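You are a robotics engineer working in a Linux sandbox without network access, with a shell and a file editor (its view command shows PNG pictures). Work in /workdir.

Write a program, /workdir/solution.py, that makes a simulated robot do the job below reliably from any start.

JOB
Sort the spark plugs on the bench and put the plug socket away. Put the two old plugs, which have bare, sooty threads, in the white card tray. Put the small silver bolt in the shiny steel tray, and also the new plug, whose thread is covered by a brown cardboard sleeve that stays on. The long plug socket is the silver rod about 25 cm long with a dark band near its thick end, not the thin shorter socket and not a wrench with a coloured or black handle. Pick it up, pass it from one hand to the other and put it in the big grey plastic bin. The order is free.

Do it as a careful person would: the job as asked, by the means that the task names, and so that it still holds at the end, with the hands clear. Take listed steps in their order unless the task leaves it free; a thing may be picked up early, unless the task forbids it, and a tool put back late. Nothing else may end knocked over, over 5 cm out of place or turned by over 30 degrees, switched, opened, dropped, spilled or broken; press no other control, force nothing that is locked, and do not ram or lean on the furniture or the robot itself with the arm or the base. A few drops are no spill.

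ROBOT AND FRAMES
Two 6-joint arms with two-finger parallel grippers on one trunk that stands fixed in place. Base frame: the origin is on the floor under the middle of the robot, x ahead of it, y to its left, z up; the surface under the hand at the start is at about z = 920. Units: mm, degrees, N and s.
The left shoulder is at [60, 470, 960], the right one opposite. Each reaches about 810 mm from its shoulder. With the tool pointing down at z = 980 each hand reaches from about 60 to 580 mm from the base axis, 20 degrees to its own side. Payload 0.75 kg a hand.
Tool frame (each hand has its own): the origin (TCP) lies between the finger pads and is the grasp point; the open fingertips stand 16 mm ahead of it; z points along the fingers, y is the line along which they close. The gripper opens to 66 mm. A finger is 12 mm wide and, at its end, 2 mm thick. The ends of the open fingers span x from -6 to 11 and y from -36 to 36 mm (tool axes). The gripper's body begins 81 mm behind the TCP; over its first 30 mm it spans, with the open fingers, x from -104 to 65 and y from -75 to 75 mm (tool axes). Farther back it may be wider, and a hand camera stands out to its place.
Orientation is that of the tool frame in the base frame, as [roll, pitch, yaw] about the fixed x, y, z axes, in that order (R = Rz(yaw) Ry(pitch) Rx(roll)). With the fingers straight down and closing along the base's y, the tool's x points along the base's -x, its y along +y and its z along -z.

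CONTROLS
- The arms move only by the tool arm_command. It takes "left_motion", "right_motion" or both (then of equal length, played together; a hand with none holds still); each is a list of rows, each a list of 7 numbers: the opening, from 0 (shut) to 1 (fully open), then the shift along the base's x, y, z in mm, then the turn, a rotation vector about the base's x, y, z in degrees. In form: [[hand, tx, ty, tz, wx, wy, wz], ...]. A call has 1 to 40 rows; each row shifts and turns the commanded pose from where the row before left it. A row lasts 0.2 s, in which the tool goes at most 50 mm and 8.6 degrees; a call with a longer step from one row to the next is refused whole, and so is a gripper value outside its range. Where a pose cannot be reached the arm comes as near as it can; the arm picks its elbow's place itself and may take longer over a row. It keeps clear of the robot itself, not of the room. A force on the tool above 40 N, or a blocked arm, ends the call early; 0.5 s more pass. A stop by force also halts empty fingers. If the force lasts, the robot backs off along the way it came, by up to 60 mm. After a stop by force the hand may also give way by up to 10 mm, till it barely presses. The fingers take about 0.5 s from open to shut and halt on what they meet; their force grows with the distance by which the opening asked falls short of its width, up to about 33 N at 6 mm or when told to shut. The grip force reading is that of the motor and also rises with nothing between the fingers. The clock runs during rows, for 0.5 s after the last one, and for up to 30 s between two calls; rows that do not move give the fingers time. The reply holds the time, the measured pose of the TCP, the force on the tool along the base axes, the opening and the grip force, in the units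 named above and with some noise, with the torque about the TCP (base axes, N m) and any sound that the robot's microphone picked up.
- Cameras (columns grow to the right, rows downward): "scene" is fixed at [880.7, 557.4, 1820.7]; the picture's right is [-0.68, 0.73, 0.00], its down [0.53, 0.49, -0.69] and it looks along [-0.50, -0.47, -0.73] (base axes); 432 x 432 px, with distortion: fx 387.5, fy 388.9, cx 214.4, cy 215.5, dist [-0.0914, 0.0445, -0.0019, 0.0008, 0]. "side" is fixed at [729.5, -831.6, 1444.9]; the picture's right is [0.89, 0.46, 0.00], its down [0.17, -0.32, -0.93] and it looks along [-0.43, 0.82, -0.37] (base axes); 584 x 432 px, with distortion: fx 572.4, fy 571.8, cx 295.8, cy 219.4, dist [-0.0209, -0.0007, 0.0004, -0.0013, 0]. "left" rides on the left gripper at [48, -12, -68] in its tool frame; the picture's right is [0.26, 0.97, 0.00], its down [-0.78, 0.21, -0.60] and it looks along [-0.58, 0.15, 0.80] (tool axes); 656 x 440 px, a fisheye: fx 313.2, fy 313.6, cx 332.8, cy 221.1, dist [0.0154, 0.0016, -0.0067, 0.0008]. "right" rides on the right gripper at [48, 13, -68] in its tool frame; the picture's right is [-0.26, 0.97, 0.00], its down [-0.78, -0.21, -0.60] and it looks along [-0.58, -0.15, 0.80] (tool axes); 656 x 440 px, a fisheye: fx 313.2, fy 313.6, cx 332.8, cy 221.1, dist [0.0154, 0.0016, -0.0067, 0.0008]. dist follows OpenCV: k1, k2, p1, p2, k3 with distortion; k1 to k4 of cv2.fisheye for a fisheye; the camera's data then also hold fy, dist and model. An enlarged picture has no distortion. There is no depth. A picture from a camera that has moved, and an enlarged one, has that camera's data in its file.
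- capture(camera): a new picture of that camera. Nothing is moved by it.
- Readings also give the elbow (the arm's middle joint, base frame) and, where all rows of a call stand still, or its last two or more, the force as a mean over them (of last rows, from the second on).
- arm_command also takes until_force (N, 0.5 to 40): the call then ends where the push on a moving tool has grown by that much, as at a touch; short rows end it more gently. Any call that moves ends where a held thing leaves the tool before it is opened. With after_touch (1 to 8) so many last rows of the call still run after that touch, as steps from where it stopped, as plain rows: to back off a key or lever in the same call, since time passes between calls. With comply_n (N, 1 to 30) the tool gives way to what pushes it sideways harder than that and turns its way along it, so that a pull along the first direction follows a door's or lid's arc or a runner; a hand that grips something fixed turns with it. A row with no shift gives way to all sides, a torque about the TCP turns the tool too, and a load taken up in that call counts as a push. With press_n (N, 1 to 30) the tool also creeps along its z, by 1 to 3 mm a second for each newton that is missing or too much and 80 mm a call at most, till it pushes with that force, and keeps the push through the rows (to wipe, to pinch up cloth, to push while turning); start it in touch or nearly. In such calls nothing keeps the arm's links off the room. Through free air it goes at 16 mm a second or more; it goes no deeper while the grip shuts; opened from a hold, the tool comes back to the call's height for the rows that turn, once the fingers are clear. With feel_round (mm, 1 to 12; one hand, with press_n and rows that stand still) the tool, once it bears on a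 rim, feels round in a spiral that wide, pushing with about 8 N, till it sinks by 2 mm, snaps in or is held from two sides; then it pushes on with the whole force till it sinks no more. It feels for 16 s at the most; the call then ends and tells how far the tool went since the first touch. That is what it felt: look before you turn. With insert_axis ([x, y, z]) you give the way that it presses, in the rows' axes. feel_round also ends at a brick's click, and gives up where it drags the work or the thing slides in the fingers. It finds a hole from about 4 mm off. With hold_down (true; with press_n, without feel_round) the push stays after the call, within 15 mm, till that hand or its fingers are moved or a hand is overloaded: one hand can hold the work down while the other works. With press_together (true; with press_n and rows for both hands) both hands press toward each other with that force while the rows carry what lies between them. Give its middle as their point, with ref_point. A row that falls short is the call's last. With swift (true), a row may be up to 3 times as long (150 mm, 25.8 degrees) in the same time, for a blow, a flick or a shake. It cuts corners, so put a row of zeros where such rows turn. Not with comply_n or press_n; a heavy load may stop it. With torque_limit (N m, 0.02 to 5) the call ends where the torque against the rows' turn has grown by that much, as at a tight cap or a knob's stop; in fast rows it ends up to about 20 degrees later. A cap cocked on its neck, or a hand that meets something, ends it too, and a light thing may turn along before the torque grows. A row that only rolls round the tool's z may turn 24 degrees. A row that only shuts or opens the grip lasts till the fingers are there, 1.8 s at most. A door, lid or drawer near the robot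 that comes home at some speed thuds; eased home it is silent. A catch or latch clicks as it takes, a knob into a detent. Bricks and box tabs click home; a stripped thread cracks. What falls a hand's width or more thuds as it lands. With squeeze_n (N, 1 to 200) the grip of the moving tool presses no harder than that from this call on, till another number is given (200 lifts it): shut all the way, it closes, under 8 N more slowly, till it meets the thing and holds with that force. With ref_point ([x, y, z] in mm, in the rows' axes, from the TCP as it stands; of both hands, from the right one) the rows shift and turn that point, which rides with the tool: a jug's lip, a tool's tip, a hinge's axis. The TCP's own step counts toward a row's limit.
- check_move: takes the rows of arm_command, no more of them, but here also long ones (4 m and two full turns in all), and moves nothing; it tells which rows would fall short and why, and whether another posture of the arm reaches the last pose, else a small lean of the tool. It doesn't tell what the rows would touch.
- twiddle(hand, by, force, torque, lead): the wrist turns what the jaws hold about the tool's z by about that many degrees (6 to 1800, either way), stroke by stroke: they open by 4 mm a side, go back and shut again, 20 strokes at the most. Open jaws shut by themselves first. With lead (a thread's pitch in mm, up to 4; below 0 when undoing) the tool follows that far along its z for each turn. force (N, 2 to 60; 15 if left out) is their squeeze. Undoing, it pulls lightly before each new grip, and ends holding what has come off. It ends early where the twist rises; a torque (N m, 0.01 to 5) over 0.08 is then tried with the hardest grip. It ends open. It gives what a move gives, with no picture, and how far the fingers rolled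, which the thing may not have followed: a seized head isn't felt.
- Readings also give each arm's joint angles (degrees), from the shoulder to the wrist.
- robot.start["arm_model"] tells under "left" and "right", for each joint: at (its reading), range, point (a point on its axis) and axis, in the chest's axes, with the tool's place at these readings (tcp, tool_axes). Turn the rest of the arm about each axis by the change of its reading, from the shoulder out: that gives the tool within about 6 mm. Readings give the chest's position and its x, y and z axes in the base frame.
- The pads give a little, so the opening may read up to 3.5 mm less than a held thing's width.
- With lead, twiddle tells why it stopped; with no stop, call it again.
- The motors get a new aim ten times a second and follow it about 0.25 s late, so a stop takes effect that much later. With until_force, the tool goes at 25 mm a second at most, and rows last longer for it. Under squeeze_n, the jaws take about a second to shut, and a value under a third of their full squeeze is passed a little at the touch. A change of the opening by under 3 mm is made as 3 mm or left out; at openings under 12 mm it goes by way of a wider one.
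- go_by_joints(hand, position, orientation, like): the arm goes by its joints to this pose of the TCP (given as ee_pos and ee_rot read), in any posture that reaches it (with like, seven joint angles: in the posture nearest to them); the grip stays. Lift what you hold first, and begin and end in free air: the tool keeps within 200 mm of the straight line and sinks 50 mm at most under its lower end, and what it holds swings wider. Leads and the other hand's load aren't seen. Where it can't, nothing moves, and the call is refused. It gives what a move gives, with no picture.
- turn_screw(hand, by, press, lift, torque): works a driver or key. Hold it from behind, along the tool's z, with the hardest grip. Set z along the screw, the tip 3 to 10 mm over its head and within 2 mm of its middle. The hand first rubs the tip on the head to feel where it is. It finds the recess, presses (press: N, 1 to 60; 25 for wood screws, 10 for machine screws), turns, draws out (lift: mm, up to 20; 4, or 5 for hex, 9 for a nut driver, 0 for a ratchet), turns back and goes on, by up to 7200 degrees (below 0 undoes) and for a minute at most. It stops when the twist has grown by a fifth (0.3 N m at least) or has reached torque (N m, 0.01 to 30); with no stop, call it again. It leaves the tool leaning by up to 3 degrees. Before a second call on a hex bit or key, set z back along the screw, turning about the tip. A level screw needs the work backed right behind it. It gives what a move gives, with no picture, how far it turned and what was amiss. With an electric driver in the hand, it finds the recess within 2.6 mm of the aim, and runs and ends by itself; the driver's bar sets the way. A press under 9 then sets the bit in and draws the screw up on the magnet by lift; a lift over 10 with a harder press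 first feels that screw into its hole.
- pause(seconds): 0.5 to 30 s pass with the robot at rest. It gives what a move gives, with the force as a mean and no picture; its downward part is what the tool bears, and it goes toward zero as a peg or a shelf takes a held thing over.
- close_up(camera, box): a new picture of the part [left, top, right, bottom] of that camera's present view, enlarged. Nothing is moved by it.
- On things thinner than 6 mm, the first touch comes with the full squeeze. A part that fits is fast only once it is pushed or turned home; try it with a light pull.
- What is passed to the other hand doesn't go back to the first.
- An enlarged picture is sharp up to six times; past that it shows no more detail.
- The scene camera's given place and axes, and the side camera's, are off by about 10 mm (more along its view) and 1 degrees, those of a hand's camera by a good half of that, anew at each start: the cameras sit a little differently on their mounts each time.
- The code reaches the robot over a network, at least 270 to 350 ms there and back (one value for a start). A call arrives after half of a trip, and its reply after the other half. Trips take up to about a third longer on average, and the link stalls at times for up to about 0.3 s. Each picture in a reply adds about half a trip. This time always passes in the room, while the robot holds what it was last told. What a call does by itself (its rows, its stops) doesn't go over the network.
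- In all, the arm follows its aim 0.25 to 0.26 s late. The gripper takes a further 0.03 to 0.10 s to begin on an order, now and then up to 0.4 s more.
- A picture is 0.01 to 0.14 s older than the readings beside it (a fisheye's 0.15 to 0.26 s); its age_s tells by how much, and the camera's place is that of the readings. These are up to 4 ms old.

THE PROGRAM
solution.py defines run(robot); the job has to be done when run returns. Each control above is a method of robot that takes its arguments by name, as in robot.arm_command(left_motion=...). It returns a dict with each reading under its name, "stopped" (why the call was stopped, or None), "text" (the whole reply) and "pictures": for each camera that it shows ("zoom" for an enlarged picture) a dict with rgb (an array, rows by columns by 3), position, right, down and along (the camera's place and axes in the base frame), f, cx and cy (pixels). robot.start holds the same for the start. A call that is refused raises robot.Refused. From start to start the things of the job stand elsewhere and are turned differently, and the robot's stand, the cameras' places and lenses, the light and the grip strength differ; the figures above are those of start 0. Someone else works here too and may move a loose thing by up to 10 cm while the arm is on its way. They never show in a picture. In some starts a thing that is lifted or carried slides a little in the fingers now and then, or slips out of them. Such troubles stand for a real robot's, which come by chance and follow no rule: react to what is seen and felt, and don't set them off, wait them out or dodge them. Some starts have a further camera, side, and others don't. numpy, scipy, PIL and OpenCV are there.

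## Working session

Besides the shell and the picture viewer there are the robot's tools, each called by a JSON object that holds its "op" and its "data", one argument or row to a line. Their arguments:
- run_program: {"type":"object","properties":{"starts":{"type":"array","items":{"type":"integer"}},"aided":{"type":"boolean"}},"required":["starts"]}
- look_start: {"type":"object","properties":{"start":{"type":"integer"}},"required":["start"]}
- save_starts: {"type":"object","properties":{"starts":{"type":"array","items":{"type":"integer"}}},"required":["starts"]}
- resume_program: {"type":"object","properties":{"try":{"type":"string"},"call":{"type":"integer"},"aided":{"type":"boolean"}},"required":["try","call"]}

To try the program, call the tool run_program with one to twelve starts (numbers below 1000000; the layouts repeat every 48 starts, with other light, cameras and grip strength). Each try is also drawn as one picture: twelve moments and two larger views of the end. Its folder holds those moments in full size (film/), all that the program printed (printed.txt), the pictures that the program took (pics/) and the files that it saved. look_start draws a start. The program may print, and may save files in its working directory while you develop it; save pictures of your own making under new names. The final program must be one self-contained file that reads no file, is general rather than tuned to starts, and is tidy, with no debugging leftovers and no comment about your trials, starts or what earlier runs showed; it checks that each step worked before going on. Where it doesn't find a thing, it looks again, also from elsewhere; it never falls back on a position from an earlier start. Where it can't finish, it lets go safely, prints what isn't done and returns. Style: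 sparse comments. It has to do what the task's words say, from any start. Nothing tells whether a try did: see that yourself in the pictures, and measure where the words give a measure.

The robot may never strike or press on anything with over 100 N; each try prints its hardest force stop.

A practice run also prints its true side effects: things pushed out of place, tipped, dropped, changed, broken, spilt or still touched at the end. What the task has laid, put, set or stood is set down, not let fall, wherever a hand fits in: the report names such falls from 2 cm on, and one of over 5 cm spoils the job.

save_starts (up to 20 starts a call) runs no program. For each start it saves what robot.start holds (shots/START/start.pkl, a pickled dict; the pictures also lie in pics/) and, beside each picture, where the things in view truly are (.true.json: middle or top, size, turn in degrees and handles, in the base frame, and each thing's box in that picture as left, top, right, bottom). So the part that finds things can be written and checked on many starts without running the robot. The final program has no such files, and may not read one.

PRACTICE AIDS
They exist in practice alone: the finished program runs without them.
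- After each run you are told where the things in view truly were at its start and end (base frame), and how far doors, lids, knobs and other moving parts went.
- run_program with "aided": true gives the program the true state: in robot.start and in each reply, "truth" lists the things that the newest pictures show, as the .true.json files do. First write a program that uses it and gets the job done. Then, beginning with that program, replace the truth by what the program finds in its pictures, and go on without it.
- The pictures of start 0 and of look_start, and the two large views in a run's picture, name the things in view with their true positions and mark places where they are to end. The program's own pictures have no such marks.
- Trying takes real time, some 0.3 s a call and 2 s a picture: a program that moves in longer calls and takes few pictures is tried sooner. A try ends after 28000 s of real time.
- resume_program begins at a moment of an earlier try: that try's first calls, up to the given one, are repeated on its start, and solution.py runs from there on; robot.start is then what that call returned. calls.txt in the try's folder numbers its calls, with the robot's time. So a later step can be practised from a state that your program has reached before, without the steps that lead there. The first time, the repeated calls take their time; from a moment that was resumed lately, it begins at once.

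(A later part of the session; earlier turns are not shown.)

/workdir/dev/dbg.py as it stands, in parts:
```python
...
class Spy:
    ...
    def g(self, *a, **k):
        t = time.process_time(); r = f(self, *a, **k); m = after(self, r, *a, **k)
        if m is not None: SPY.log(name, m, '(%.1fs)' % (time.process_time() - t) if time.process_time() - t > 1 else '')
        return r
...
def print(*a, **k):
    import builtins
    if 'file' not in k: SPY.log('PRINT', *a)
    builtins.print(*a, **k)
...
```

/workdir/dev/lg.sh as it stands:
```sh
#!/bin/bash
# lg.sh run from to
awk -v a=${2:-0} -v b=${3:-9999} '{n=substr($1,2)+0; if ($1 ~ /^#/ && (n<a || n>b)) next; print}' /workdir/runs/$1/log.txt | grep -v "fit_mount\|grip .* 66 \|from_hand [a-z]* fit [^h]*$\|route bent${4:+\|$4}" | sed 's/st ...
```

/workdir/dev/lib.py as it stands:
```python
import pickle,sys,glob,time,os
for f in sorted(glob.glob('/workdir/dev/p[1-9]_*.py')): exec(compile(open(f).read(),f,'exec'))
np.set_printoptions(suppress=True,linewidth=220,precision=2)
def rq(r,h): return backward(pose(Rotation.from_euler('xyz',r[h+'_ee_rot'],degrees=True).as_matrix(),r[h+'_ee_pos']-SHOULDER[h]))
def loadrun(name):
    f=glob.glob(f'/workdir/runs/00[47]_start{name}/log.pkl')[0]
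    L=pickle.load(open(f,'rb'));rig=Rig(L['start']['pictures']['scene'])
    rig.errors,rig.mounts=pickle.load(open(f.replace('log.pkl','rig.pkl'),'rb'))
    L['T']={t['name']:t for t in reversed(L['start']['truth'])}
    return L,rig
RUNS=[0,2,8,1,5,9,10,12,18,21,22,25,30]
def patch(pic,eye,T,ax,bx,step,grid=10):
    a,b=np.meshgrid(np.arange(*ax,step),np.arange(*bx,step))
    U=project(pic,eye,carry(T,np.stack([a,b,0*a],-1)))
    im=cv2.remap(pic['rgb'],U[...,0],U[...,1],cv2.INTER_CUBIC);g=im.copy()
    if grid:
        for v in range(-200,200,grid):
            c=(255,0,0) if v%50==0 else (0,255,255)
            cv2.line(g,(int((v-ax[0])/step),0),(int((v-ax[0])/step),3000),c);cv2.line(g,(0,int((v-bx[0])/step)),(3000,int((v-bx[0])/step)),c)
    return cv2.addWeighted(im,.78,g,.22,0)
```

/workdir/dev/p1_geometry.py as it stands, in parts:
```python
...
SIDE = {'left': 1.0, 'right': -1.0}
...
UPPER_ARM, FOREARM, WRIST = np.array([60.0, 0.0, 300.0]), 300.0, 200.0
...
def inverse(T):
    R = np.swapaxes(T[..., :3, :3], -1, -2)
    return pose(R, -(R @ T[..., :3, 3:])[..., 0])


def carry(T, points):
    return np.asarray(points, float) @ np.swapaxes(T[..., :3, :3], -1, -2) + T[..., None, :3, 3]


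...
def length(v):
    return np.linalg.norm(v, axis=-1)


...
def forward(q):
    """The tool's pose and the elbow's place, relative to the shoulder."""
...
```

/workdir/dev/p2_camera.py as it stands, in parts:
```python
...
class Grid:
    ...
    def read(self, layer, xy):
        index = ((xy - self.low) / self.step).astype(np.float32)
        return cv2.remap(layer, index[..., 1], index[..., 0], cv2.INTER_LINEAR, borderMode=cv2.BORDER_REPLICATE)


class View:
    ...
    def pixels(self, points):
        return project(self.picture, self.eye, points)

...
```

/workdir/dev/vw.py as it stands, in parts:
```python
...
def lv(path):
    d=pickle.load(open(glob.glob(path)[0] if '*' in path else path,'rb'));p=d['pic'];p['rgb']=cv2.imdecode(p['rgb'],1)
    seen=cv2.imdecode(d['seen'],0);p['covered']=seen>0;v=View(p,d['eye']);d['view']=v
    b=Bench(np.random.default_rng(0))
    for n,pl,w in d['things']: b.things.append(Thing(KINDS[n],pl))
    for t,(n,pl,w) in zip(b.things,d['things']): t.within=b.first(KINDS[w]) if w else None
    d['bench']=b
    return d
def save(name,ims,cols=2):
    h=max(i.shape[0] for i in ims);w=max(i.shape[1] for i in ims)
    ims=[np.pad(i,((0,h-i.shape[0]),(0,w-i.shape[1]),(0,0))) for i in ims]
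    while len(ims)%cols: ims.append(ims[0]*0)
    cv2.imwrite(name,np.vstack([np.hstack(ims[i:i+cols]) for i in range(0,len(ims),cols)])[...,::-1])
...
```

View /tmp/v.png

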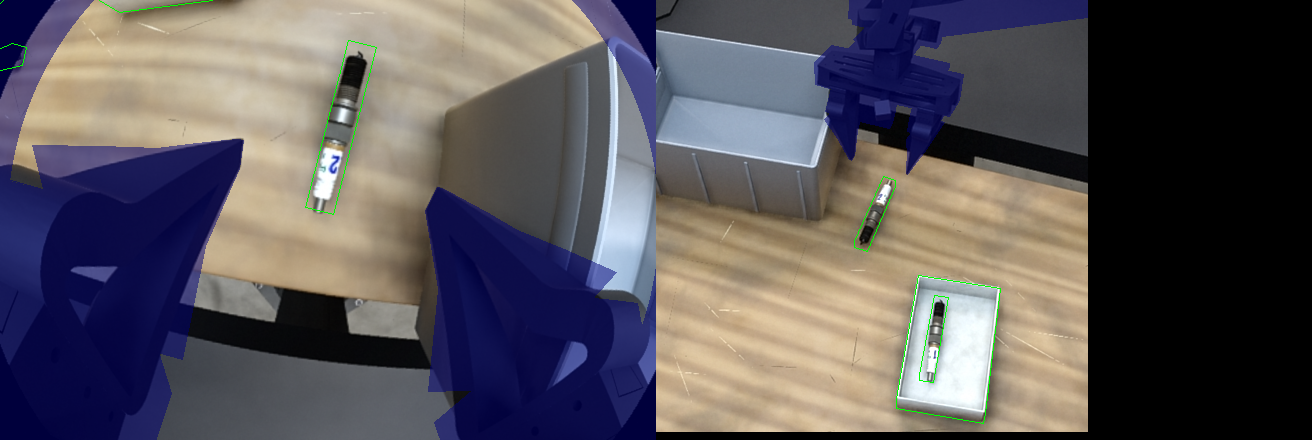

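```bash
cd /workdir; dev/lg.sh 014_start10 0 30 'PRINT\|check_hold\|from_hand\|grip' | head -4;  dev/lg.sh 014_start10 150 341 'PRINT\|search\|from_hand\|locate [ws]' | head -70
```

```text
#25 27s search bin 0.68[-4 1] white 0.93[-3 2] steel 0.90[-3 2] plug 0.75[-2 1] new p 0.96[-2 -1] old p 0.89[-2 -1] old p 0.89[-2 -1] bolt 0.96[-2 -1]
#27 43s look_at [396 -81] 1 
#150 243s check_hold left w 11.2 held err[2 -2 -0] slope 90/90 
#154 261s check_hold left w 11.2 held err[-1 4 -1] slope 86/94 
#156 265s grip right 0 pad [431.7 182.3 1042.5]
#157 266s grip left 50 pad [367.2 202 1035.8]
#161 275s check_hold right w 16.2 held err[-0 4 -9] slope 86/95 
#162 278s !! ['row 8 (right hand): F 40 N; the commande'] elbows 91.1 48.6
#163 280s !! ['row 6 (right hand): F 40 N; the commande'] elbows 91.1 42.2
#164 281s !! ['row 3 (right hand): F 40 N; the commande'] elbows 91.1 43.0
#165 282s !! ['row 3 (right hand): F 40 N; the commande'] elbows 91.1 43.0
#166 284s !! ['row 4 (right hand): F 40 N; the commande'] elbows 91.1 43.3
#178 286s locate bin[394 -83 354] err[-6 -1] 0.67 shown 0.96 moved 1 
#179 294s !! ['row 5 (right hand): F 40 N; the commande'] elbows 91.0 42.0
#180 296s !! ['row 3 (right hand): F 40 N; the commande'] elbows 91.0 42.2
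#181 297s !! ['row 5 (right hand): F 40 N; the commande'] elbows 91.0 41.8
#182 299s !! ['row 5 (right hand): F 40 N; the commande'] elbows 91.0 41.2
#183 300s !! ['row 3 (right hand): F 40 N; the commande'] elbows 91.0 41.2
#195 303s locate bin[394 -83 354] err[-6 -1] 0.67 shown 0.86 moved 0 
#196 311s !! ['row 5 (right hand): F 40 N; the commande'] elbows 91.0 37.2
#197 312s !! ['row 3 (right hand): F 40 N; the commande'] elbows 91.0 37.6
#198 314s !! ['row 4 (right hand): F 40 N; the commande'] elbows 91.0 37.6
#199 315s !! ['row 3 (right hand): F 40 N; the commande'] elbows 91.0 37.8
#200 316s !! ['row 3 (right hand): F 40 N; the commande'] elbows 91.0 37.9
#212 319s locate bin[394 -83 354] err[-6 -1] 0.66 shown 0.80 moved 0 
#225 339s !! ['row 17 (right hand): F 40 N; the command'] elbows 91.0 27.7
#226 340s !! ['row 3 (right hand): F 40 N; the commande'] elbows 91.0 30.2
#227 342s !! ['row 3 (right hand): F 40 N; the commande'] elbows 91.0 30.8
#228 343s !! ['row 3 (right hand): F 40 N; the commande'] elbows 91.0 32.6
#229 344s !! ['row 3 (right hand): F 40 N; the commande'] elbows 91.0 34.4
#254 362s !! ['row 3 (right hand): F 40 N; the commande'] elbows 91.0 34.8
#255 364s !! ['row 5 (right hand): F 40 N; the commande'] elbows 91.0 34.9
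#256 366s !! ['row 5 (right hand): F 40 N; the commande'] elbows 91.0 36.8
#257 368s !! ['row 5 (right hand): F 40 N; the commande'] elbows 91.0 39.7
#258 370s !! ['row 5 (right hand): F 40 N; the commande'] elbows 91.0 41.9
#332 426s !! ['right hand out of reach, approached as far as the arm can: row 1 (row 1: the arm is stretched; short by 9.0 mm and 0.0 degrees)'] elbows 91.0 15.0
#333 428s !! ["row 3 (right hand): the force on the tool changed by as much as was asked; the commanded pose now lies on the row's lin"] elbows 91.0 24.2
#333 428s grip right 27 pad [610.1 -155.4 997.6]
#334 430s !! ['heard: thud'] elbows 91.0 22.9
#334 430s truth moved long spark plug socket [599.0, -110.0, 984.0] [606.0, -122.0, 930.0] 16.0 tilt 90 hands [246.9, 469.9, 1195.2] [603.3, -150.0, 1019.8]
#341 444s end cpu 78 wall 826
```

```bash
cd /workdir; awk '$1>=150 && $1<=230' runs/014_start10/force.txt; grep -n "" runs/014_start10/calls.txt | sed -n 162,164p | cut -c1-900; cd dev; python3 - <<'E'
exec(open('vw.py').read().split("if __name__")[0])
import re
# force reading against elbow angle, all runs
A=[]
for f in glob.glob('/workdir/runs/01[34]_*/force.txt'):
    for l in open(f):
        w=l.split();A.append([w[1]=='left']+[float(x) for x in w[2:]])
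A=np.array(A,float)
for lo in range(20,100,8):
    m=(A[:,4]>=lo)&(A[:,4]<lo+8);F=length(A[m,8:])
    if m.sum(): print(lo,m.sum(),np.percentile(F,[50,80,95,100]).round())
E
```

```text
150 left 7.7 1.8 0.0 96.6 1.1 79.5 98.6 1.2 -0.7 -12.6
151 left 12.9 20.4 0.0 93.9 65.5 100.3 -31.7 -2.6 -0.4 1.9
152 right 72.0 38.2 0.0 80.8 -128.6 45.1 43.2 0.0 2.5 4.9
153 right 72.4 38.3 0.0 79.9 -128.1 45.1 42.4 -4.2 -10.6 3.3
155 right 68.0 50.0 0.0 56.8 -121.8 34.9 32.0 -12.1 -24.7 2.0
156 right 68.2 50.1 0.0 56.0 -120.5 34.8 30.5 -11.3 -25.2 2.1
157 right 68.3 50.2 0.0 55.6 -120.3 34.6 30.4 -5.2 -13.2 4.1
158 left 12.8 20.7 0.0 94.0 65.7 100.5 -32.0 2.2 0.6 1.5
159 left 5.8 23.3 0.0 86.4 64.1 107.7 -29.7 -16.2 -0.5 -2.3
160 left 5.0 23.9 0.0 84.5 63.6 109.2 -29.4 -17.6 0.1 -0.7
161 left 0.6 -29.7 0.0 91.0 -0.4 112.9 0.1 9.3 -0.5 9.7
162 right 72.3 50.6 0.0 48.6 -99.9 43.0 7.6 2.6 10.6 0.7
163 right 73.5 50.5 0.0 42.2 -91.7 46.5 -2.2 2.5 12.3 1.3
164 right 73.2 50.5 0.0 43.0 -90.4 47.0 -4.1 -0.8 -4.5 -1.5
165 right 73.1 50.4 0.0 43.0 -88.6 47.5 -6.6 -3.7 -10.7 -2.6
166 right 73.0 50.3 0.0 43.3 -88.3 47.8 -6.9 -1.5 -2.4 -1.6
179 right 70.4 50.3 0.0 42.0 -81.3 48.8 -18.3 3.9 8.2 2.0
180 right 70.0 50.2 0.0 42.2 -80.8 49.1 -19.6 -1.6 -0.4 -0.8
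181 right 68.9 50.0 0.0 41.8 -79.9 49.2 -22.5 -5.1 -13.2 -2.1
182 right 68.5 49.9 0.0 41.2 -78.5 49.3 -23.6 -7.2 -19.2 -4.0
183 right 68.6 49.8 0.0 41.2 -79.1 49.3 -22.6 4.7 11.8 1.9
196 right 67.7 49.7 0.0 37.2 -71.6 51.0 -34.3 6.4 15.7 2.9
197 right 67.7 49.7 0.0 37.6 -70.7 50.8 -35.7 4.6 13.5 3.3
198 right 67.6 49.5 0.0 37.6 -69.7 51.0 -37.3 5.4 12.4 2.7
199 right 67.6 49.4 0.0 37.8 -69.5 51.0 -37.7 3.3 8.3 0.2
200 right 67.6 49.4 0.0 37.9 -69.2 51.1 -38.2 5.5 14.0 2.9
225 right 49.5 45.2 0.0 27.7 -40.2 60.1 3.6 -19.8 -25.3 -12.7
226 right 49.3 44.9 0.0 30.2 -40.3 58.5 4.9 -14.9 -18.4 -8.8
227 right 49.0 44.5 0.0 30.8 -39.7 58.2 5.1 -22.4 -27.4 -13.9
228 right 49.0 43.5 0.0 32.6 -39.6 56.8 6.4 -23.1 -28.3 -14.6
229 right 48.7 43.0 0.0 34.4 -39.6 55.7 7.8 -19.5 -23.0 -12.2
162:162 277.8 s arm_command
163:163 279.6 s arm_command
164:164 280.9 s arm_command
20 7 [23. 30. 33. 35.]
28 19 [36. 38. 39. 39.]
36 48 [14. 33. 36. 38.]
44 67 [16. 27. 32. 35.]
52 224 [20. 27. 30. 33.]
60 216 [12. 22. 26. 31.]
68 188 [13. 20. 24. 34.]
76 134 [14. 18. 21. 31.]
84 197 [13. 15. 19. 33.]
92 64 [12. 16. 19. 20.]
```

```bash
cd /workdir/dev; cat > t22.py <<'E'
exec(open('lib.py').read())
for f in sorted(glob.glob(sys.argv[1] if len(sys.argv)>1 else '/workdir/runs/01[34]_*/force.txt')):
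  bad={int(l.split()[0][1:]) for l in open(f.replace('force.txt','log.txt')) if '!!' in l}
  for h in SIDE:
    A=np.array([[float(x) for x in [w[0]]+w[2:]] for w in map(str.split,open(f)) if w[1]==h]);R={}
    for a,b in zip(A,A[1:]):
        d=b-a
        if abs(d[2])<.8 or abs(d[4])<.8 or b[0] in bad or b[4]>88: continue
        q=np.array([b[1]*-SIDE[h],b[2],b[4],0,0,0]);T=forward(q)[0];w=T[:3,3]-WRIST*T[:3,2]
        Fr=b[8:]@w/length(w);M=Fr*2*.303*np.sin(np.radians(b[4]-11.3)/2)
        R.setdefault('%s%s'%('+-'[int(d[2]<0)],'+-'[int(d[4]<0)]),[]).append(M)
    print(f.split('/')[-2],h,{k:'%.1f(%d)'%(np.median(v),len(v)) for k,v in sorted(R.items())})
E
python3 t22.py
```

```text
013_start0 left {'++': '2.5(6)', '+-': '-6.1(9)', '-+': '6.6(4)', '--': '-1.5(10)'}
013_start0 right {'+-': '-4.8(6)', '-+': '6.1(1)', '--': '-0.4(1)'}
013_start22 left {'++': '1.5(1)', '+-': '-5.8(4)', '-+': '3.8(2)', '--': '-0.9(5)'}
013_start22 right {'+-': '-4.9(3)'}
014_start1 left {'++': '1.6(9)', '+-': '-5.4(11)', '-+': '5.8(5)', '--': '-1.1(8)'}
014_start1 right {'++': '1.6(6)', '+-': '-5.9(9)', '-+': '6.3(8)', '--': '-0.2(3)'}
014_start10 left {'++': '1.7(9)', '+-': '-5.7(7)', '-+': '5.6(3)', '--': '-1.2(12)'}
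014_start10 right {'+-': '0.0(10)', '-+': '-0.0(1)', '--': '-0.1(1)'}
014_start12 left {'++': '1.4(10)', '+-': '-5.6(11)', '-+': '6.6(8)', '--': '-1.1(10)'}
014_start12 right {'+-': '-6.0(15)', '-+': '6.8(12)', '--': '-1.3(2)'}
014_start18 left {'++': '1.1(4)', '+-': '-4.7(6)', '-+': '6.0(1)', '--': '-0.5(7)'}
014_start18 right {'+-': '-4.9(2)'}
014_start2 left {'++': '1.7(3)', '+-': '-5.6(12)', '-+': '6.3(5)', '--': '-1.3(8)'}
014_start2 right {'++': '1.7(3)', '+-': '-5.9(12)', '-+': '7.0(5)', '--': '-1.0(7)'}
014_start22 left {'++': '1.4(6)', '+-': '-5.5(41)', '-+': '6.7(3)', '--': '-1.2(8)'}
014_start22 right {'++': '1.7(6)', '+-': '-4.9(53)', '-+': '5.6(16)', '--': '-0.4(9)'}
```

```bash
cd /workdir; dev/lg.sh 014_start12 140 300 'search\|locate [ws]\|route' | head -48; echo; dev/lg.sh 014_start1 0 45 'from_hand\|route' | head -12; dev/lg.sh 014_start1 150 230 'search\|locate [ws]\|route' | head -40
```

```text
#141 231s locate plug socket[525 333 90] err[-4 8] 0.85 shown 0.90 moved 11 
#144 234s locate plug socket[525 328 90] err[-4 3] 0.90 shown 0.94 moved 5 
#144 234s approach left plug socket cost 1.3 [-15 1 0 -1] miss [-2 1 -0.7]
#145 238s grip left 0 pad [523.9 316.8 919.3]
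#148 242s check_hold left w 11.3 held err[4 -7 0] slope 90/90 
#152 259s check_hold left w 11.3 held err[8 -4 -3] slope 89/91 
#154 262s grip right 0 pad [412.5 101.1 1009.2]
#155 264s grip left 50 pad [456.2 64.6 1008 ]
#160 277s check_hold right w 16.6 held err[9 -4 1] slope 89/92 
#163 289s from_hand right fit 0.78 0.9mm 0.2deg held err[2 -5 -2] slope 70/116 
#164 289s locate bin[505 -329 429] err[2 19] 0.63 shown 0.88 moved 3 
#166 293s from_hand right fit 0.77 0.9mm 0.2deg held err[2 -4 -2] slope 71/116 
#167 293s locate bin[498 -347 250] err[-5 1] 0.72 shown 0.88 moved 19 
#171 298s from_hand right fit 0.75 1.4mm 0.2deg held err[2 -5 -3] slope 73/114 
#172 298s locate bin[492 -364 429] err[-11 -16] 0.68 shown 0.62 moved 18 
#174 302s from_hand right fit 0.75 1.3mm 0.2deg held err[3 -5 -3] slope 71/115 
#175 302s locate bin[498 -347 249] err[-5 1] 0.70 shown 0.90 moved 18 
#179 309s from_hand right fit 0.73 2.1mm 0.3deg held err[3 -5 -3] slope 73/114 
#180 309s locate bin[503 -331 430] err[0 17] 0.67 shown 0.91 moved 17 
#182 312s from_hand right fit 0.77 1.0mm 0.2deg held err[4 -5 -3] slope 71/116 
#183 312s locate bin[497 -347 250] err[-6 1] 0.75 shown 0.88 moved 17 
#187 318s from_hand right fit 0.75 1.3mm 0.2deg held err[2 -5 -3] slope 73/114 
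#188 318s locate bin[505 -330 429] err[2 18] 0.67 shown 0.90 moved 18 
#190 322s from_hand right fit 0.76 1.5mm 0.2deg held err[3 -5 -3] slope 72/115 
#191 322s locate bin[507 -322 430] err[4 26] 0.67 shown 0.89 moved 8 
#191 322s approach right bin cost 2.1 [-18 -2 0 -6 1 -3] miss [2.2 -0.6 0.7]
#191 322s check_hold right w 15.6 held err[4 -5 -3] slope 72/115 
#193 329s PRINT Setback: the plug socket meets something over the bin.
#206 335s locate bin[504 -332 429] err[1 16] 0.61 shown 0.58 moved 2 
#207 335s from_hand right fit 0.76 1.2mm 0.1deg held err[4 -5 1] slope 72/122 
#208 335s locate bin[506 -322 430] err[3 26] 0.68 shown 0.88 moved 8 
#210 344s from_hand right fit 0.75 1.0mm 0.1deg held err[3 -5 0] slope 72/122 
#211 344s locate bin[507 -323 430] err[4 25] 0.67 shown 0.88 moved 1 
#211 344s approach right bin cost 2.2 [-19 -0 0 -6 1 -5] miss [0.7 -1.6 -1.4]
#211 344s check_hold right w 12.7 held err[3 -5 0] slope 72/122 
#213 350s PRINT Setback: the plug socket meets something over the bin.
#226 357s locate bin[504 -332 429] err[0 15] 0.62 shown 0.58 moved 9 
#227 357s from_hand right fit 0.75 1.7mm 0.1deg held err[3 -6 4] slope 72/123 
#228 357s locate bin[507 -324 430] err[3 23] 0.67 shown 0.89 moved 1 
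#230 365s from_hand right fit 0.75 0.4mm 0.1deg held err[3 -6 4] slope 72/123 
#231 365s locate bin[507 -323 430] err[3 24] 0.67 shown 0.88 moved 0 
#232 368s approach right bin cost 2.3 [-18 -0 0 -6 1 -5] miss [-0.4 -1.1 -0.4]
#232 368s check_hold right w 12.0 held err[4 -6 3] slope 72/123 
#234 373s PRINT Setback: the plug socket meets something over the bin.
#247 379s locate bin[504 -332 429] err[0 15] 0.62 shown 0.58 moved 9 
#248 379s from_hand right fit 0.77 1.3mm 0.1deg held err[1 -7 5] slope 72/123 
#258 379s PRINT Setback: no free place for the plug socket.
#269 393s locate bin[504 -332 429] err[0 15] 0.62 shown 0.58 moved 8 

#23 28s search bin 0.65[1 -3] white 0.86[2 -0] steel 0.93[1 -0] plug 0.86[2 -3] new p 0.75[2 -0] old p 0.84[3 1] bolt 0.80[1 -1] MISSING old plug
#25 44s look_at [394 35] 1 
#25 44s locate bolt[417 185 37] err[2 1] 0.77 shown 0.94 moved 2 
#25 44s search bin 0.65[1 -3] white 0.86[0 4] steel 0.93[1 -0] plug 0.86[2 -3] new p 0.75[2 -0] old p 0.84[3 2] bolt 0.80[2 1] old p 0.85[2 2] 
#28 53s look_at [390 -168] 1 
#32 64s locate new plug[366 255 359] err[1 3] 0.94 shown 0.97 moved 3 
#35 69s locate new plug[365 254 359] err[-0 2] 0.93 shown 0.97 moved 1 
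#35 69s approach left new plug cost 0.2 [-6 -2 180 1 -4 -14 -180 -2 0 -15] miss [-0.9 -0.8 1.2]
#37 73s grip left 0 pad [359.3 254.7 920.8]
#40 78s check_hold left w 14.6 held err[-0 -3 0] slope 91/90 
#43 86s locate steel tray[544 345 251] err[-1 1] 0.91 shown 0.90 moved 1 
#151 276s grip left 0 pad [430.6 417.7 920.4]
#154 281s check_hold left w 11.3 held err[-0 -8 0] slope 90/91 
#158 299s check_hold left w 11.3 held err[-2 3 -1] slope 81/100 
#159 302s truth moved parts bin [392.0, -165.0, 982.0] [411.0, -135.0, 983.0] -166.0 tilt 0 hands [410.5, 217.2, 1042.9] [411.2, 180.0, 1057.8]
#161 305s !! ['the right forearm leant on something, up to 48 N', 'hardest press of base, trunk or arm so far: 48 N', 'row 3 (right hand): the arm was blocked (forearm on something outside)'
#161 305s PRINT Setback: the right arm was stopped (row 3 (right hand): the arm was blocked (forearm on something outside)).
#179 327s locate bin[408 -137 105] err[-2 -2] 0.70 shown 0.99 moved 32 
#187 356s check_hold left w 11.1 held err[-4 6 1] slope 83/100 
#192 367s grip right 0 pad [408.4 173.9 999.8]
#193 368s PRINT Setback: the plug socket isn't in the right hand.
#194 371s grip right 22 pad [408.6 173.4 997.8]
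#219 424s check_hold left w 11.1 held err[10 2 -2] slope 89/97 
#224 432s grip right 0 pad [326.2 198.6 1006.5]
#225 434s PRINT Setback: the plug socket isn't in the right hand.
#226 437s grip right 22 pad [325.6 199.1 1008.2]
```

```bash
cd /workdir; awk '{n=substr($1,2)+0; if (n>=154&&n<=226) print}' runs/014_start1/log.txt | grep 'from_hand\|route\|grip' | cut -c1-120; awk '$1>=156 && $1<=226' runs/014_start1/force.txt | tr '\n' ';'; cd dev; ls ../runs/014_start1/v1[5-9]*_right.pkl ../runs/014_start1/v2[0-2]*right.pkl ../runs/014_start12/v02*; python3 - <<'E'
exec(open('vw.py').read().split("if __name__")[0])
ims=[]
for r,n in (('014_start1',158),('014_start1',187),('014_start1',219),('014_start12',152)):
    d=lv(f'/workdir/runs/{r}/v{n:03d}_*.pkl');v=d['view'];im=v.picture['rgb'].copy();T,w,g=d['arms']['left'];ax=T@inverse(g[1])
    for s in (-125,0,10,35,60,125):
        u=v.pixels(carry(ax,[[s,0,0]]))[0];cv2.circle(im,tuple(int(x) for x in u),3,(255,0,0) if s!=35 else (0,255,0),-1)
    print(d['T']['long spark plug socket'],carry(inverse(d['arms']['right'][0]),carry(ax,[[35,0,0]])))
    ims.append(im)
save('/tmp/v.png',ims)
E
```

```text
#154 281s route bent [-0. -4. -1. -0.  5. -1.] 
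#155 288s route bent [-10.   3.  -3.   3.  14.  -7.] 
#158 299s from_hand right fit 0.84 7.9mm 0.6deg  
#168 317s route bent [  8. -23. -12.  -3.   9.   5.] 
#181 338s route bent [-4.  2.  5. -5. -0.  2.] 
#187 356s from_hand right fit 0.79 2.7mm 0.6deg  
#192 367s grip right 0 pad [408.4 173.9 999.8]
#194 371s grip right 22 pad [408.6 173.4 997.8]
#201 385s route bent [  4.  -8. -12.  -2.  -8.   5.] 
#212 401s route bent [-0. -7. -3. -3. -2.  4.] 
#213 410s route bent [ 1.  0. -1. -1.  1. -2.] 
#219 424s from_hand right fit 0.79 3.7mm 0.6deg  
#224 432s grip right 0 pad [ 326.2  198.6 1006.5]
#226 437s grip right 22 pad [ 325.6  199.1 1008.2]
156 right 66.5 35.3 0.0 85.7 -154.3 34.4 57.4 0.1 4.2 4.5;157 right 66.2 34.3 0.0 85.9 -154.9 34.4 57.6 8.9 20.1 -5.1;159 right 64.8 45.2 0.0 61.3 -148.6 23.6 49.4 -12.3 -26.6 8.7;160 right 64.8 45.2 0.0 61.4 -149.3 23.7 49.2 1.6 -7.0 16.8;161 right 64.9 45.1 0.0 61.4 -148.9 23.9 49.2 0.6 -0.6 -0.8;163 right 66.8 34.8 0.0 83.1 -152.8 34.0 55.8 9.1 20.6 -4.5;164 right 66.7 37.4 0.0 84.9 -154.1 35.2 57.1 1.6 5.2 5.5;165 right 66.3 35.6 0.0 83.6 -152.4 33.7 56.3 -1.9 -2.2 -9.0;166 right 66.4 36.8 0.0 83.4 -154.5 33.6 57.3 -8.3 -18.2 2.8;167 right 66.7 36.0 0.0 82.7 -152.3 33.1 55.6 -0.5 -2.4 -7.6;168 right 66.9 34.7 0.0 85.1 -153.0 35.0 56.4 8.6 20.0 -5.0;169 right 1.7 -26.1 0.0 86.7 -2.0 116.6 1.1 10.0 1.9 10.8;170 right 1.6 -26.1 0.0 86.8 -1.9 116.6 1.1 8.4 1.9 10.4;180 right 0.4 -28.5 0.0 88.9 -0.5 116.1 0.1 8.6 1.8 13.8;181 left 12.4 19.9 0.0 102.7 78.5 93.8 -39.1 17.4 -2.9 -7.1;182 right 67.1 26.5 0.0 81.7 -56.0 14.5 139.6 1.0 3.4 4.7;183 right 67.6 23.7 0.0 76.9 -57.2 15.2 140.2 0.6 1.8 -6.0;184 right 66.3 26.6 0.0 80.9 -60.2 14.3 142.8 -0.5 4.1 5.5;185 right 67.1 25.0 0.0 79.5 -58.2 14.4 140.6 1.7 2.5 -4.2;186 right 67.5 26.3 0.0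 80.4 -59.1 15.0 141.6 1.1 3.1 4.0;188 right 64.7 41.5 0.0 59.2 -38.1 17.7 120.9 -9.4 -24.2 -0.7;189 right 65.2 41.5 0.0 58.5 -43.3 17.8 124.0 8.7 21.8 -7.2;190 right 65.2 41.0 0.0 58.9 -41.6 16.5 122.6 9.8 22.7 -5.7;191 right 65.4 40.4 0.0 59.2 -41.1 15.9 122.0 7.4 21.8 -3.0;192 right 65.2 41.2 0.0 60.3 -42.4 15.2 123.4 -0.1 2.1 4.6;193 right 65.2 41.3 0.0 60.4 -42.4 15.2 123.4 -1.4 -0.7 4.7;195 right 65.2 41.4 0.0 60.5 -42.6 15.0 123.6 -0.1 4.3 4.3;196 right 67.2 27.4 0.0 77.9 -56.2 12.6 138.4 6.1 18.8 -5.7;197 right 67.1 27.8 0.0 78.3 -56.2 13.6 138.1 1.0 0.0 4.0;198 right 67.0 28.3 0.0 78.0 -56.8 14.3 139.0 -5.0 -13.0 3.0;199 right 67.0 27.8 0.0 77.9 -58.9 14.3 140.8 2.2 8.2 -4.7;200 right 66.9 27.8 0.0 77.9 -58.3 14.5 140.2 -1.6 -1.3 4.2;201 right 67.3 25.7 0.0 80.7 -59.4 14.4 141.5 7.5 18.2 -3.0;202 right 1.3 -26.3 0.0 89.2 -4.3 114.1 2.8 -0.6 1.5 -9.8;212 right 0.4 -28.4 0.0 89.2 -1.7 113.4 1.1 8.7 1.9 12.8;213 left 13.8 19.6 0.0 106.1 84.0 89.1 147.5 2.4 1.2 3.3;214 right 60.7 25.1 0.0 82.1 59.6 20.5 -149.8 2.3 3.8 6.0;215 right 60.9 25.3 0.0 83.2 61.0 20.0 -152.0 -9.4 -14.7 0.7;216 right 60.9 25.4 0.0 80.5 54.6 22.1 -146.7 -10.5 -15.2 -0.7;217 right 59.7 25.5 0.0 79.4 59.8 22.9 -151.2 -11.8 -13.3 -0.9;218 right 61.1 25.6 0.0 78.9 59.9 22.9 -151.5 -9.0 -16.6 -1.0;220 right 63.5 39.6 0.0 60.7 47.0 23.5 -137.4 -11.4 -20.9 -2.6;221 right 63.7 35.8 0.0 60.0 48.9 23.7 -139.0 -1.5 -1.1 -6.9;222 right 63.6 39.0 0.0 63.4 51.1 21.5 -141.0 2.4 3.3 5.3;223 right 63.6 39.5 0.0 61.5 49.3 23.1 -139.5 -11.8 -20.7 -1.1;224 right 63.6 39.6 0.0 60.8 48.9 23.4 -138.6 -9.4 -16.5 0.2;225 right 63.7 39.6 0.0 60.6 48.3 23.4 -138.2 -9.5 -18.6 -0.5;../runs/014_start1/v158_right.pkl
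../runs/014_start1/v187_right.pkl
../runs/014_start1/v219_right.pkl
../runs/014_start12/v021_right.pkl
../runs/014_start12/v023_right.pkl
../runs/014_start12/v026_right.pkl
../runs/014_start12/v029_left.pkl
{'name': 'long spark plug socket', 'centre': [403.0, 203.0, 1028.0], 'size': [20.0, 19.0, 250.0], 'yaw': -133.0, 'tilt': 100, 'foot_top_z': [996.0, 1059.0]} [[-2.4   3.5  72.16]]
{'name': 'long spark plug socket', 'centre': [378.0, 188.0, 1022.0], 'size': [20.0, 19.0, 250.0], 'yaw': -99.0, 'tilt': 100, 'foot_top_z': [988.0, 1057.0]} [[-9.54 23.24 74.36]]
{'name': 'long spark plug socket', 'centre': [373.0, 178.0, 1013.0], 'size': [20.0, 19.0, 250.0], 'yaw': -152.0, 'tilt': 97, 'foot_top_z': [985.0, 1042.0]} [[ 9.86 -1.86 72.52]]
{'name': 'long spark plug socket', 'centre': [453.0, 74.0, 1007.0], 'size': [20.0, 19.0, 250.0], 'yaw': -110.0, 'tilt': 91, 'foot_top_z': [992.0, 1023.0]} [[ 4.92 -2.19 76.25]]
```

View /tmp/v.png

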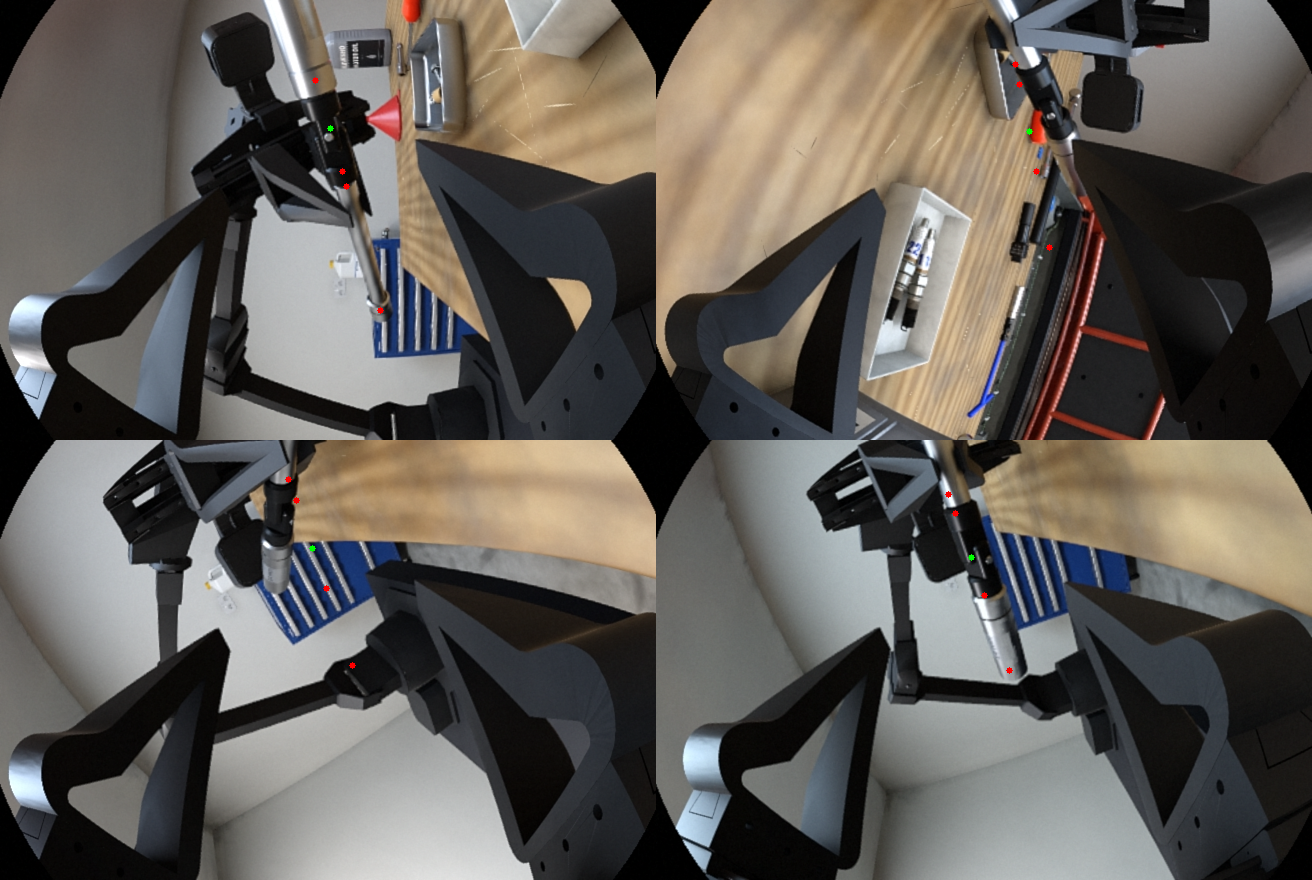

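```bash
cd /workdir; dev/lg.sh 014_start22 24 330 'search\|locate [wsp].*moved [0-9]$\|route\|look_at\|locate bin' | grep -v 'locate.*moved [0-9]$' | cut -c1-175 | head -64
```

```text
#28 54s locate new plug[469 156 355] err[4 4] 0.84 shown 1.00 moved 2 
#28 54s locate old plug[470 4 357] err[5 3] 0.69 shown 0.83 moved 2 
#32 60s locate new plug[474 155 358] err[9 3] 0.86 shown 1.00 moved 5 
#34 64s approach left new plug cost 0.9 [-6 -25 0 0 7 16 179 -6 -3 -9] miss [0.8 0.2 1.5]
#35 66s grip left 0 pad [465.8 157.5 921.2]
#38 71s !! ['row 4 (left hand): the held thing left the tool'] elbows 85.3 92.6
#38 71s PRINT Setback: the left arm was stopped (row 4 (left hand): the held thing left the tool).
#39 73s grip left 22 pad [440.8 157.3 999.4]
#56 98s locate bolt[518 87 36] err[3 3] 0.91 shown 1.00 moved 2 
#59 102s locate bolt[519 89 37] err[4 5] 0.85 shown 1.00 moved 2 
#61 106s approach left bolt cost 2.7 [-5 -20 0 -15 1 15 178 0 -12 -3] miss [0.9 1.7 -1 ]
#63 109s grip left 0 pad [515 84.7 924.7]
#64 110s !! ['row 1 (left hand): F 40 N; the commanded'] elbows 59.2 92.6
#64 110s PRINT Setback: the left arm was stopped (row 1 (left hand): F 40 N).
#65 113s grip left 23 pad [514.2 84.7 924 ]
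#78 125s locate bolt[518 89 43] err[2 6] 0.89 shown 1.00 moved 2 
#84 145s locate old plug[468 4 356] err[3 3] 0.86 shown 1.00 moved 1 
#88 150s locate old plug[469 4 355] err[4 3] 0.85 shown 0.68 moved 1 
#90 155s approach right old plug cost 25.4 [-16 -50 0 -3 18 -15 198 3 -5 12] miss [0.1 -0.9 1.4]
#92 158s grip right 0 pad [456.7 4.5 925.6]
#95 163s check_hold right w 8.8 held err[-3 -4 -1] slope 90/92 
#97 167s from_hand right fit 0.62 1.1mm 0.4deg held err[-3 -6 -1] slope 89/93 
#98 167s locate white tray[651 -13 176] err[1 8] 0.90 shown 0.96 moved 0 
#98 167s locate old plug[488 -64 358] err[3 5] 0.70 shown 1.00 moved 1 
#100 171s from_hand right fit 0.60 2.0mm 0.4deg held err[-4 -7 -1] slope 90/92 
#101 171s locate white tray[651 -13 175] err[1 8] 0.92 shown 0.72 moved 0 
#102 174s approach right white tray cost 21.4 [17 16 200 -8 -1 15] miss [2.6 -0.7 0.3]
#102 174s check_hold right w 8.8 held err[-4 -7 -1] slope 89/93 
#104 177s grip right 22 pad [620.4 -34.9 941.4]
#105 178s truth moved old number 1 spark plug [628.0, -38.0, 944.0] [629.0, -39.0, 931.0] -71.0 tilt 93 hands [242.3, 469.3, 1195.2] [613.1, -45.7, 954.4]
#110 184s locate white tray[648 -18 178] err[0 6] 0.84 shown 1.00 moved 5 
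#110 184s locate old plug[631 -36 15] err[2 3] 0.78 shown 0.99 in moved 1 
#114 196s locate old plug[489 -66 356] err[4 3] 0.85 shown 1.00 moved 2 
#117 200s locate old plug[489 -65 355] err[4 4] 0.81 shown 0.97 moved 0 
#118 203s approach right old plug cost 14.9 [-20 -44 0 11 13 -9 -149 -0 -4 9] miss [-0.2 -1.6 -0.6]
#120 206s grip right 0 pad [471.6 -61.9 928.1]
#123 211s check_hold right w 8.8 held err[-4 -5 -1] slope 90/93 
#124 215s !! ['heard: thud', 'row 6 (right hand): the held thing left the tool'] elbows 91.3 73.4
#124 215s PRINT Setback: the right arm was stopped (row 6 (right hand): the held thing left the tool).
#125 218s grip right 22 pad [451.7 -27.3 1024 ]
#135 225s locate white tray[652 -16 178] err[4 8] 0.88 shown 1.00 moved 4 
#141 242s locate plug socket[528 329 91] err[-1 4] 0.79 shown 1.00 moved 3 
#149 252s locate plug socket[529 330 90] err[-0 5] 0.91 shown 0.92 moved 1 
#151 257s approach left plug socket cost 5.0 [-15 -12 180 -8] miss [-0.8 0.9 -0.4]
#153 260s grip left 0 pad [529.6 315.2 923.1]
#156 265s check_hold left w 11.2 held err[1 -5 -0] slope 90/90 
#165 288s check_hold left w 11.2 held err[-1 -6 1] slope 90/89 
#170 296s grip right 0 pad [387.1 90.6 1019.8]
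#171 298s grip left 50 pad [432.6 55.5 1022.7]
#176 309s check_hold right w 15.6 held err[-3 -9 -10] slope 89/91 
#181 325s from_hand right fit 0.62 1.4mm 0.2deg held err[-5 -5 1] slope 73/116 
#184 329s from_hand right fit 0.58 0.7mm 0.1deg held err[-4 -6 -0] slope 67/122 
#186 332s approach right bin cost 3.9 [-23 2 0 -11 1 -3] miss [-1.1 -0.4 -0.9]
#186 332s check_hold right w 15.2 held err[-4 -6 0] slope 72/118 
#188 336s grip right 26 pad [536.1 -197.2 972 ]
#189 338s truth moved long spark plug socket [528.0, -245.0, 974.0] [531.0, -244.0, 969.0] -140.0 tilt 107 hands [252.3, 472.3, 1203.1] [528.8, -209.8, 982.6]
#194 344s locate plug socket[530 -198 86] err[1 46] 0.28 shown 0.27 in moved 34 
#200 356s locate plug socket[533 -232 90] err[4 12] 0.68 shown 0.75 in moved 1 
#204 365s locate new plug[444 162 351] err[2 4] 0.74 shown 1.00 moved 0 
#207 369s locate new plug[449 161 352] err[7 3] 0.92 shown 1.00 moved 5 
#211 375s approach left new plug cost 0.9 [-5 -27 0 -0 1 14 180 -5 -2 -7] miss [-0.5 0.1 0.2]
#212 377s grip left 0 pad [439.5 163.1 922 ]
#216 384s check_hold left w 14.8 held err[1 -4 -0] slope 89/92 
#219 388s from_hand left fit 0.47 1.2mm 0.1deg held err[1 -6 -0] slope 89/93 
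```

```bash
cd /workdir; dev/lg.sh 014_start22 219 662 'search\|locate [wsp].*moved [0-9]$\|route\|locate bin\|check_hold' | grep -v 'locate.*moved [0-9]$' | cut -c1-155 | head -40; echo;  dev/lg.sh 014_start2 90 260 'search\|route\|locate bin\|locate.*moved [0-9]$\|from_hand' | cut -c1-155 | head -44
```

```text
#219 388s from_hand left fit 0.47 1.2mm 0.1deg held err[1 -6 -0] slope 89/93 
#220 388s locate steel tray[634 260 186] err[-1 6] 0.92 shown 0.96 moved 1 
#222 392s from_hand left fit 0.47 3.2mm 0.5deg held err[2 -5 0] slope 89/93 
#223 392s locate steel tray[633 260 186] err[-2 6] 0.89 shown 0.88 moved 1 
#227 398s approach left steel tray cost 0.2 [4 15 -180 -4 -2 -15] miss [-0.3 2.3 -3.9]
#229 401s grip left 26 pad [627 246.4 926.6]
#236 410s locate steel tray[634 261 185] err[-1 6] 0.87 shown 0.88 moved 1 
#236 410s locate new plug[634 247 6] err[3 6] 0.83 shown 1.00 in moved 4 
#239 418s locate bolt[519 89 33] err[3 6] 0.81 shown 1.00 moved 0 
#242 421s locate bolt[518 88 37] err[2 5] 0.88 shown 1.00 moved 2 
#246 428s approach left bolt cost 2.7 [-4 17 180 -16 2 -24 -170 -1 -11 -0] miss [2.9 -1.7 6.4]
#248 431s grip left 0 pad [517.6 85 925 ]
#252 439s !! ['row 11 (left hand): the held thing left the tool'] elbows 59.2 91.6
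#252 439s PRINT Setback: the left arm was stopped (row 11 (left hand): the held thing left the tool).
#253 442s grip left 22 pad [609.5 277.2 1017.8]
#264 453s locate steel tray[633 263 185] err[-2 8] 0.95 shown 1.00 moved 1 
#264 453s locate old plug[787 -536 104] err[219 -444] 0.74 shown 0.97 moved 0 
#266 461s look_at [613 277] 1 
#266 461s locate steel tray[633 261 185] err[-2 6] 0.88 shown 1.00 moved 2 
#271 472s look_at [560 -300] 1 
#273 478s look_at [560 -500] 1
#276 484s look_at [560 -100] 1
#279 493s look_at [560 300] 1 
#279 493s locate steel tray[632 262 185] err[-3 7] 0.90 shown 0.90 moved 1 
#283 502s look_at [390 -300] 1 
#286 510s look_at [560 100] 1 
#286 510s locate steel tray[631 261 185] err[-4 6] 0.87 shown 1.00 moved 1 
#289 516s look_at [390 300] 1 
#289 516s locate steel tray[637 263 185] err[2 8] 0.79 shown 1.00 moved 7 
#292 523s look_at [390 -500] 1 
#298 533s look_at [390 -100] 1 
#298 533s locate white tray[652 -16 177] err[4 8] 0.70 shown 1.00 moved 2 
#301 540s look_at [390 500] 1 
#303 545s look_at [390 100] 1 
#303 545s locate steel tray[631 261 185] err[-4 6] 0.89 shown 0.80 moved 7 
#305 550s look_at [560 500] 1 
#305 550s locate steel tray[631 264 185] err[-4 9] 0.72 shown 0.54 moved 3 
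#308 557s look_at [512 -252] 1 
#311 564s look_at [651 -16] 1
#311 564s PRINT Setback: the old plug is out of reach.

#91 158s locate old plug[490 -69 356] err[5 -0] 0.89 shown 1.00 moved 0 
#92 160s approach right old plug cost 25.3 [-23 -40 0 18 13 -18 -16 -50 18 0] miss [0.9 -1.7 -1.4]
#94 164s grip right 0 pad [468.8 -68.1 929.1]
#95 165s !! ['row 1 (right hand): F 40 N; the commande'] elbows 90.5 90.7
#95 165s PRINT Setback: the right arm was stopped (row 1 (right hand): F 40 N).
#96 167s grip right 35 pad [469 -67.2 928 ]
#110 179s locate old plug[490 -71 355] err[3 -0] 0.93 shown 1.00 moved 2 
#114 192s locate plug socket[530 330 90] err[1 5] 0.83 shown 0.87 moved 10 
#117 196s locate plug socket[530 330 90] err[1 5] 0.86 shown 0.80 moved 1 
#118 198s approach left plug socket cost 1.3 [-15 3 0 -1] miss [0.4 -0.8 -0.9] 
#120 202s grip left 0 pad [530.2 313.4 919.9]
#123 206s check_hold left w 11.2 held err[-1 -3 1] slope 90/90 
#131 228s check_hold left w 11.2 held err[5 0 2] slope 88/92 
#136 236s grip right 0 pad [413.5 160.5 1012 ]
#137 238s grip left 50 pad [470.1 159.7 1013.3]
#141 252s check_hold right w 16.3 held err[10 -3 -15] slope 87/96 
#154 284s approach right bin cost 1.1 [9 2 0 1 -3 2] miss [1.6 4.4 10.5]
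#154 284s check_hold right w 15.6 held err[9 -2 2] slope 75/105 
#156 288s grip right 27 pad [496.9 -229.7 978.4]
#157 291s truth moved long spark plug socket [541.0, -230.0, 979.0] [540.0, -226.0, 968.0] -20.0 tilt 107 hands [247.2, 467.6, 1194.0] [488.7, -231.4, 992.
#165 301s locate plug socket[537 -224 -179] err[-3 1] 0.74 shown 0.85 in moved 11 
#172 318s locate old plug[467 1 356] err[2 0] 0.89 shown 0.98 moved 1 
#175 322s locate old plug[470 1 357] err[5 0] 0.87 shown 1.00 moved 4 
#179 328s approach right old plug cost 24.0 [-7 7 180 23 -11 -21 194 50 20 -14] miss [0.7 0.6 3.5]
#181 332s grip right 0 pad [461.4 3.9 928 ]
#184 336s check_hold right w 12.9 held err[-2 1 -3] slope 90/92 
#188 343s locate white tray[630 -32 101] err[1 1] 0.89 shown 0.97 moved 1 
#191 347s locate white tray[629 -33 100] err[0 -0] 0.85 shown 0.81 moved 2 
#194 352s !! ['row 2 (right hand): F 40 N; the commande'] elbows 91.5 27.2
#195 353s !! ['row 2 (right hand): F 40 N; the commande'] elbows 91.5 31.4
#197 356s approach right white tray cost 21.1 [-17 -23 -167 50 14 3] miss [-0.3 -0.5 -2.4]
#197 356s check_hold right w 12.9 held err[0 2 -1] slope 104/77 
#199 359s grip right 24 pad [657.1 -37.5 938.6]
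#200 360s truth moved old number 1 spark plug [658.0, -43.0, 938.0] [658.0, -40.0, 932.0] -160.0 tilt 90 hands [246.0, 467.6, 1194.9] [645.2, -40.1, 952.0]
#202 363s !! ['row 3 (right hand): F 40 N; the commande'] elbows 91.5 36.7
#206 367s locate white tray[629 -34 102] err[-0 0] 0.87 shown 1.00 moved 2 
#206 367s locate old plug[655 -35 -80] err[-1 6] 0.66 shown 0.86 in moved 11 
#210 382s locate old plug[491 -72 356] err[4 -1] 0.92 shown 1.00 moved 1 
#213 386s locate old plug[491 -71 356] err[4 0] 0.88 shown 0.98 moved 1 
#217 393s approach right old plug cost 15.5 [-3 -38 0 -8 23 1 -51 -8 -9 8] miss [0.6 2.9 0.2]
#219 396s grip right 0 pad [490.3 -72.1 926.5]
#222 401s check_hold right w 14.6 held err[-4 -1 -1] slope 90/92 
#226 409s locate white tray[630 -34 101] err[1 -0] 0.88 shown 0.99 moved 0 
#226 409s PRINT Setback: the white tray is out of reach.
```

```bash
cd /workdir; awk '$1>=58 && $1<=65' runs/014_start22/force.txt; awk '($1>=92 && $1<=95)||($1>=141 && $1<=155)' runs/014_start2/force.txt; cd dev; python3 - <<'E'
exec(open('vw.py').read().split("if __name__")[0])
ims=[]
for r,n in (('014_start12',163),('014_start12',227),('014_start12',164),('014_start12',228)):
    d=lv(f'/workdir/runs/{r}/v{n:03d}_*.pkl');v=d['view'];im=v.picture['rgb'].copy();T,w,g=d['arms']['right'];ax=T@inverse(g[1])
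    for s in (-125,-60,0,10,35,60,125):
        u=v.pixels(carry(ax,[[s,0,0]]))[0];cv2.circle(im,tuple(int(x) for x in u),2,(255,0,0) if s!=35 else (0,255,0),-1)
    ims.append(im)
save('/tmp/v.png',ims)
E
```

```text
60 left 46.3 37.9 0.0 55.7 -17.9 70.0 88.9 -17.5 18.2 -4.3
61 left 46.3 38.2 0.0 54.5 -17.6 70.7 88.1 -14.8 14.6 -3.3
62 left 46.3 38.3 0.0 58.5 -18.0 66.7 89.7 7.3 -9.2 16.3
63 left 46.3 38.1 0.0 58.9 -18.1 66.3 89.7 6.7 -9.5 17.9
64 left 46.4 38.2 0.0 59.2 -18.3 65.9 90.1 -1.6 3.0 -0.9
92 right 53.2 22.6 0.0 87.8 -40.3 40.9 87.2 -11.8 -14.6 -2.7
93 right 53.3 23.8 0.0 90.1 -43.3 37.9 90.2 -3.5 2.6 17.3
94 right 53.3 23.7 0.0 90.5 -44.0 37.4 90.8 -4.9 1.6 20.1
95 right 53.3 23.8 0.0 90.7 -44.4 36.8 91.0 1.9 4.5 -0.5
141 left -0.3 -29.5 0.0 92.0 1.2 112.0 -1.2 1.8 -0.6 -9.5
142 right 45.0 29.7 0.0 58.4 67.0 53.2 18.9 0.7 2.0 -12.1
143 right 33.8 22.5 0.0 46.6 -7.0 102.8 -157.6 1.0 -0.1 3.0
144 right 33.6 21.8 0.0 49.5 -8.1 101.7 -157.3 25.3 17.6 12.4
145 right 33.3 20.1 0.0 49.8 -8.5 98.5 -155.0 24.3 16.7 13.7
148 right 33.2 19.7 0.0 50.0 -9.1 97.6 -153.6 10.0 6.7 0.3
151 right 33.2 19.5 0.0 50.0 -9.2 96.9 -153.3 12.7 8.9 2.0
152 right 33.2 18.9 0.0 50.4 -5.5 96.1 -152.8 15.3 10.5 5.1
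153 right 33.2 18.8 0.0 50.8 -8.7 95.8 -155.0 15.1 10.8 5.0
154 right 33.7 18.8 0.0 50.8 -9.3 95.8 -153.3 15.9 10.3 5.7
155 right 33.0 15.8 0.0 69.1 -7.5 80.8 -151.0 20.5 15.1 6.9
```

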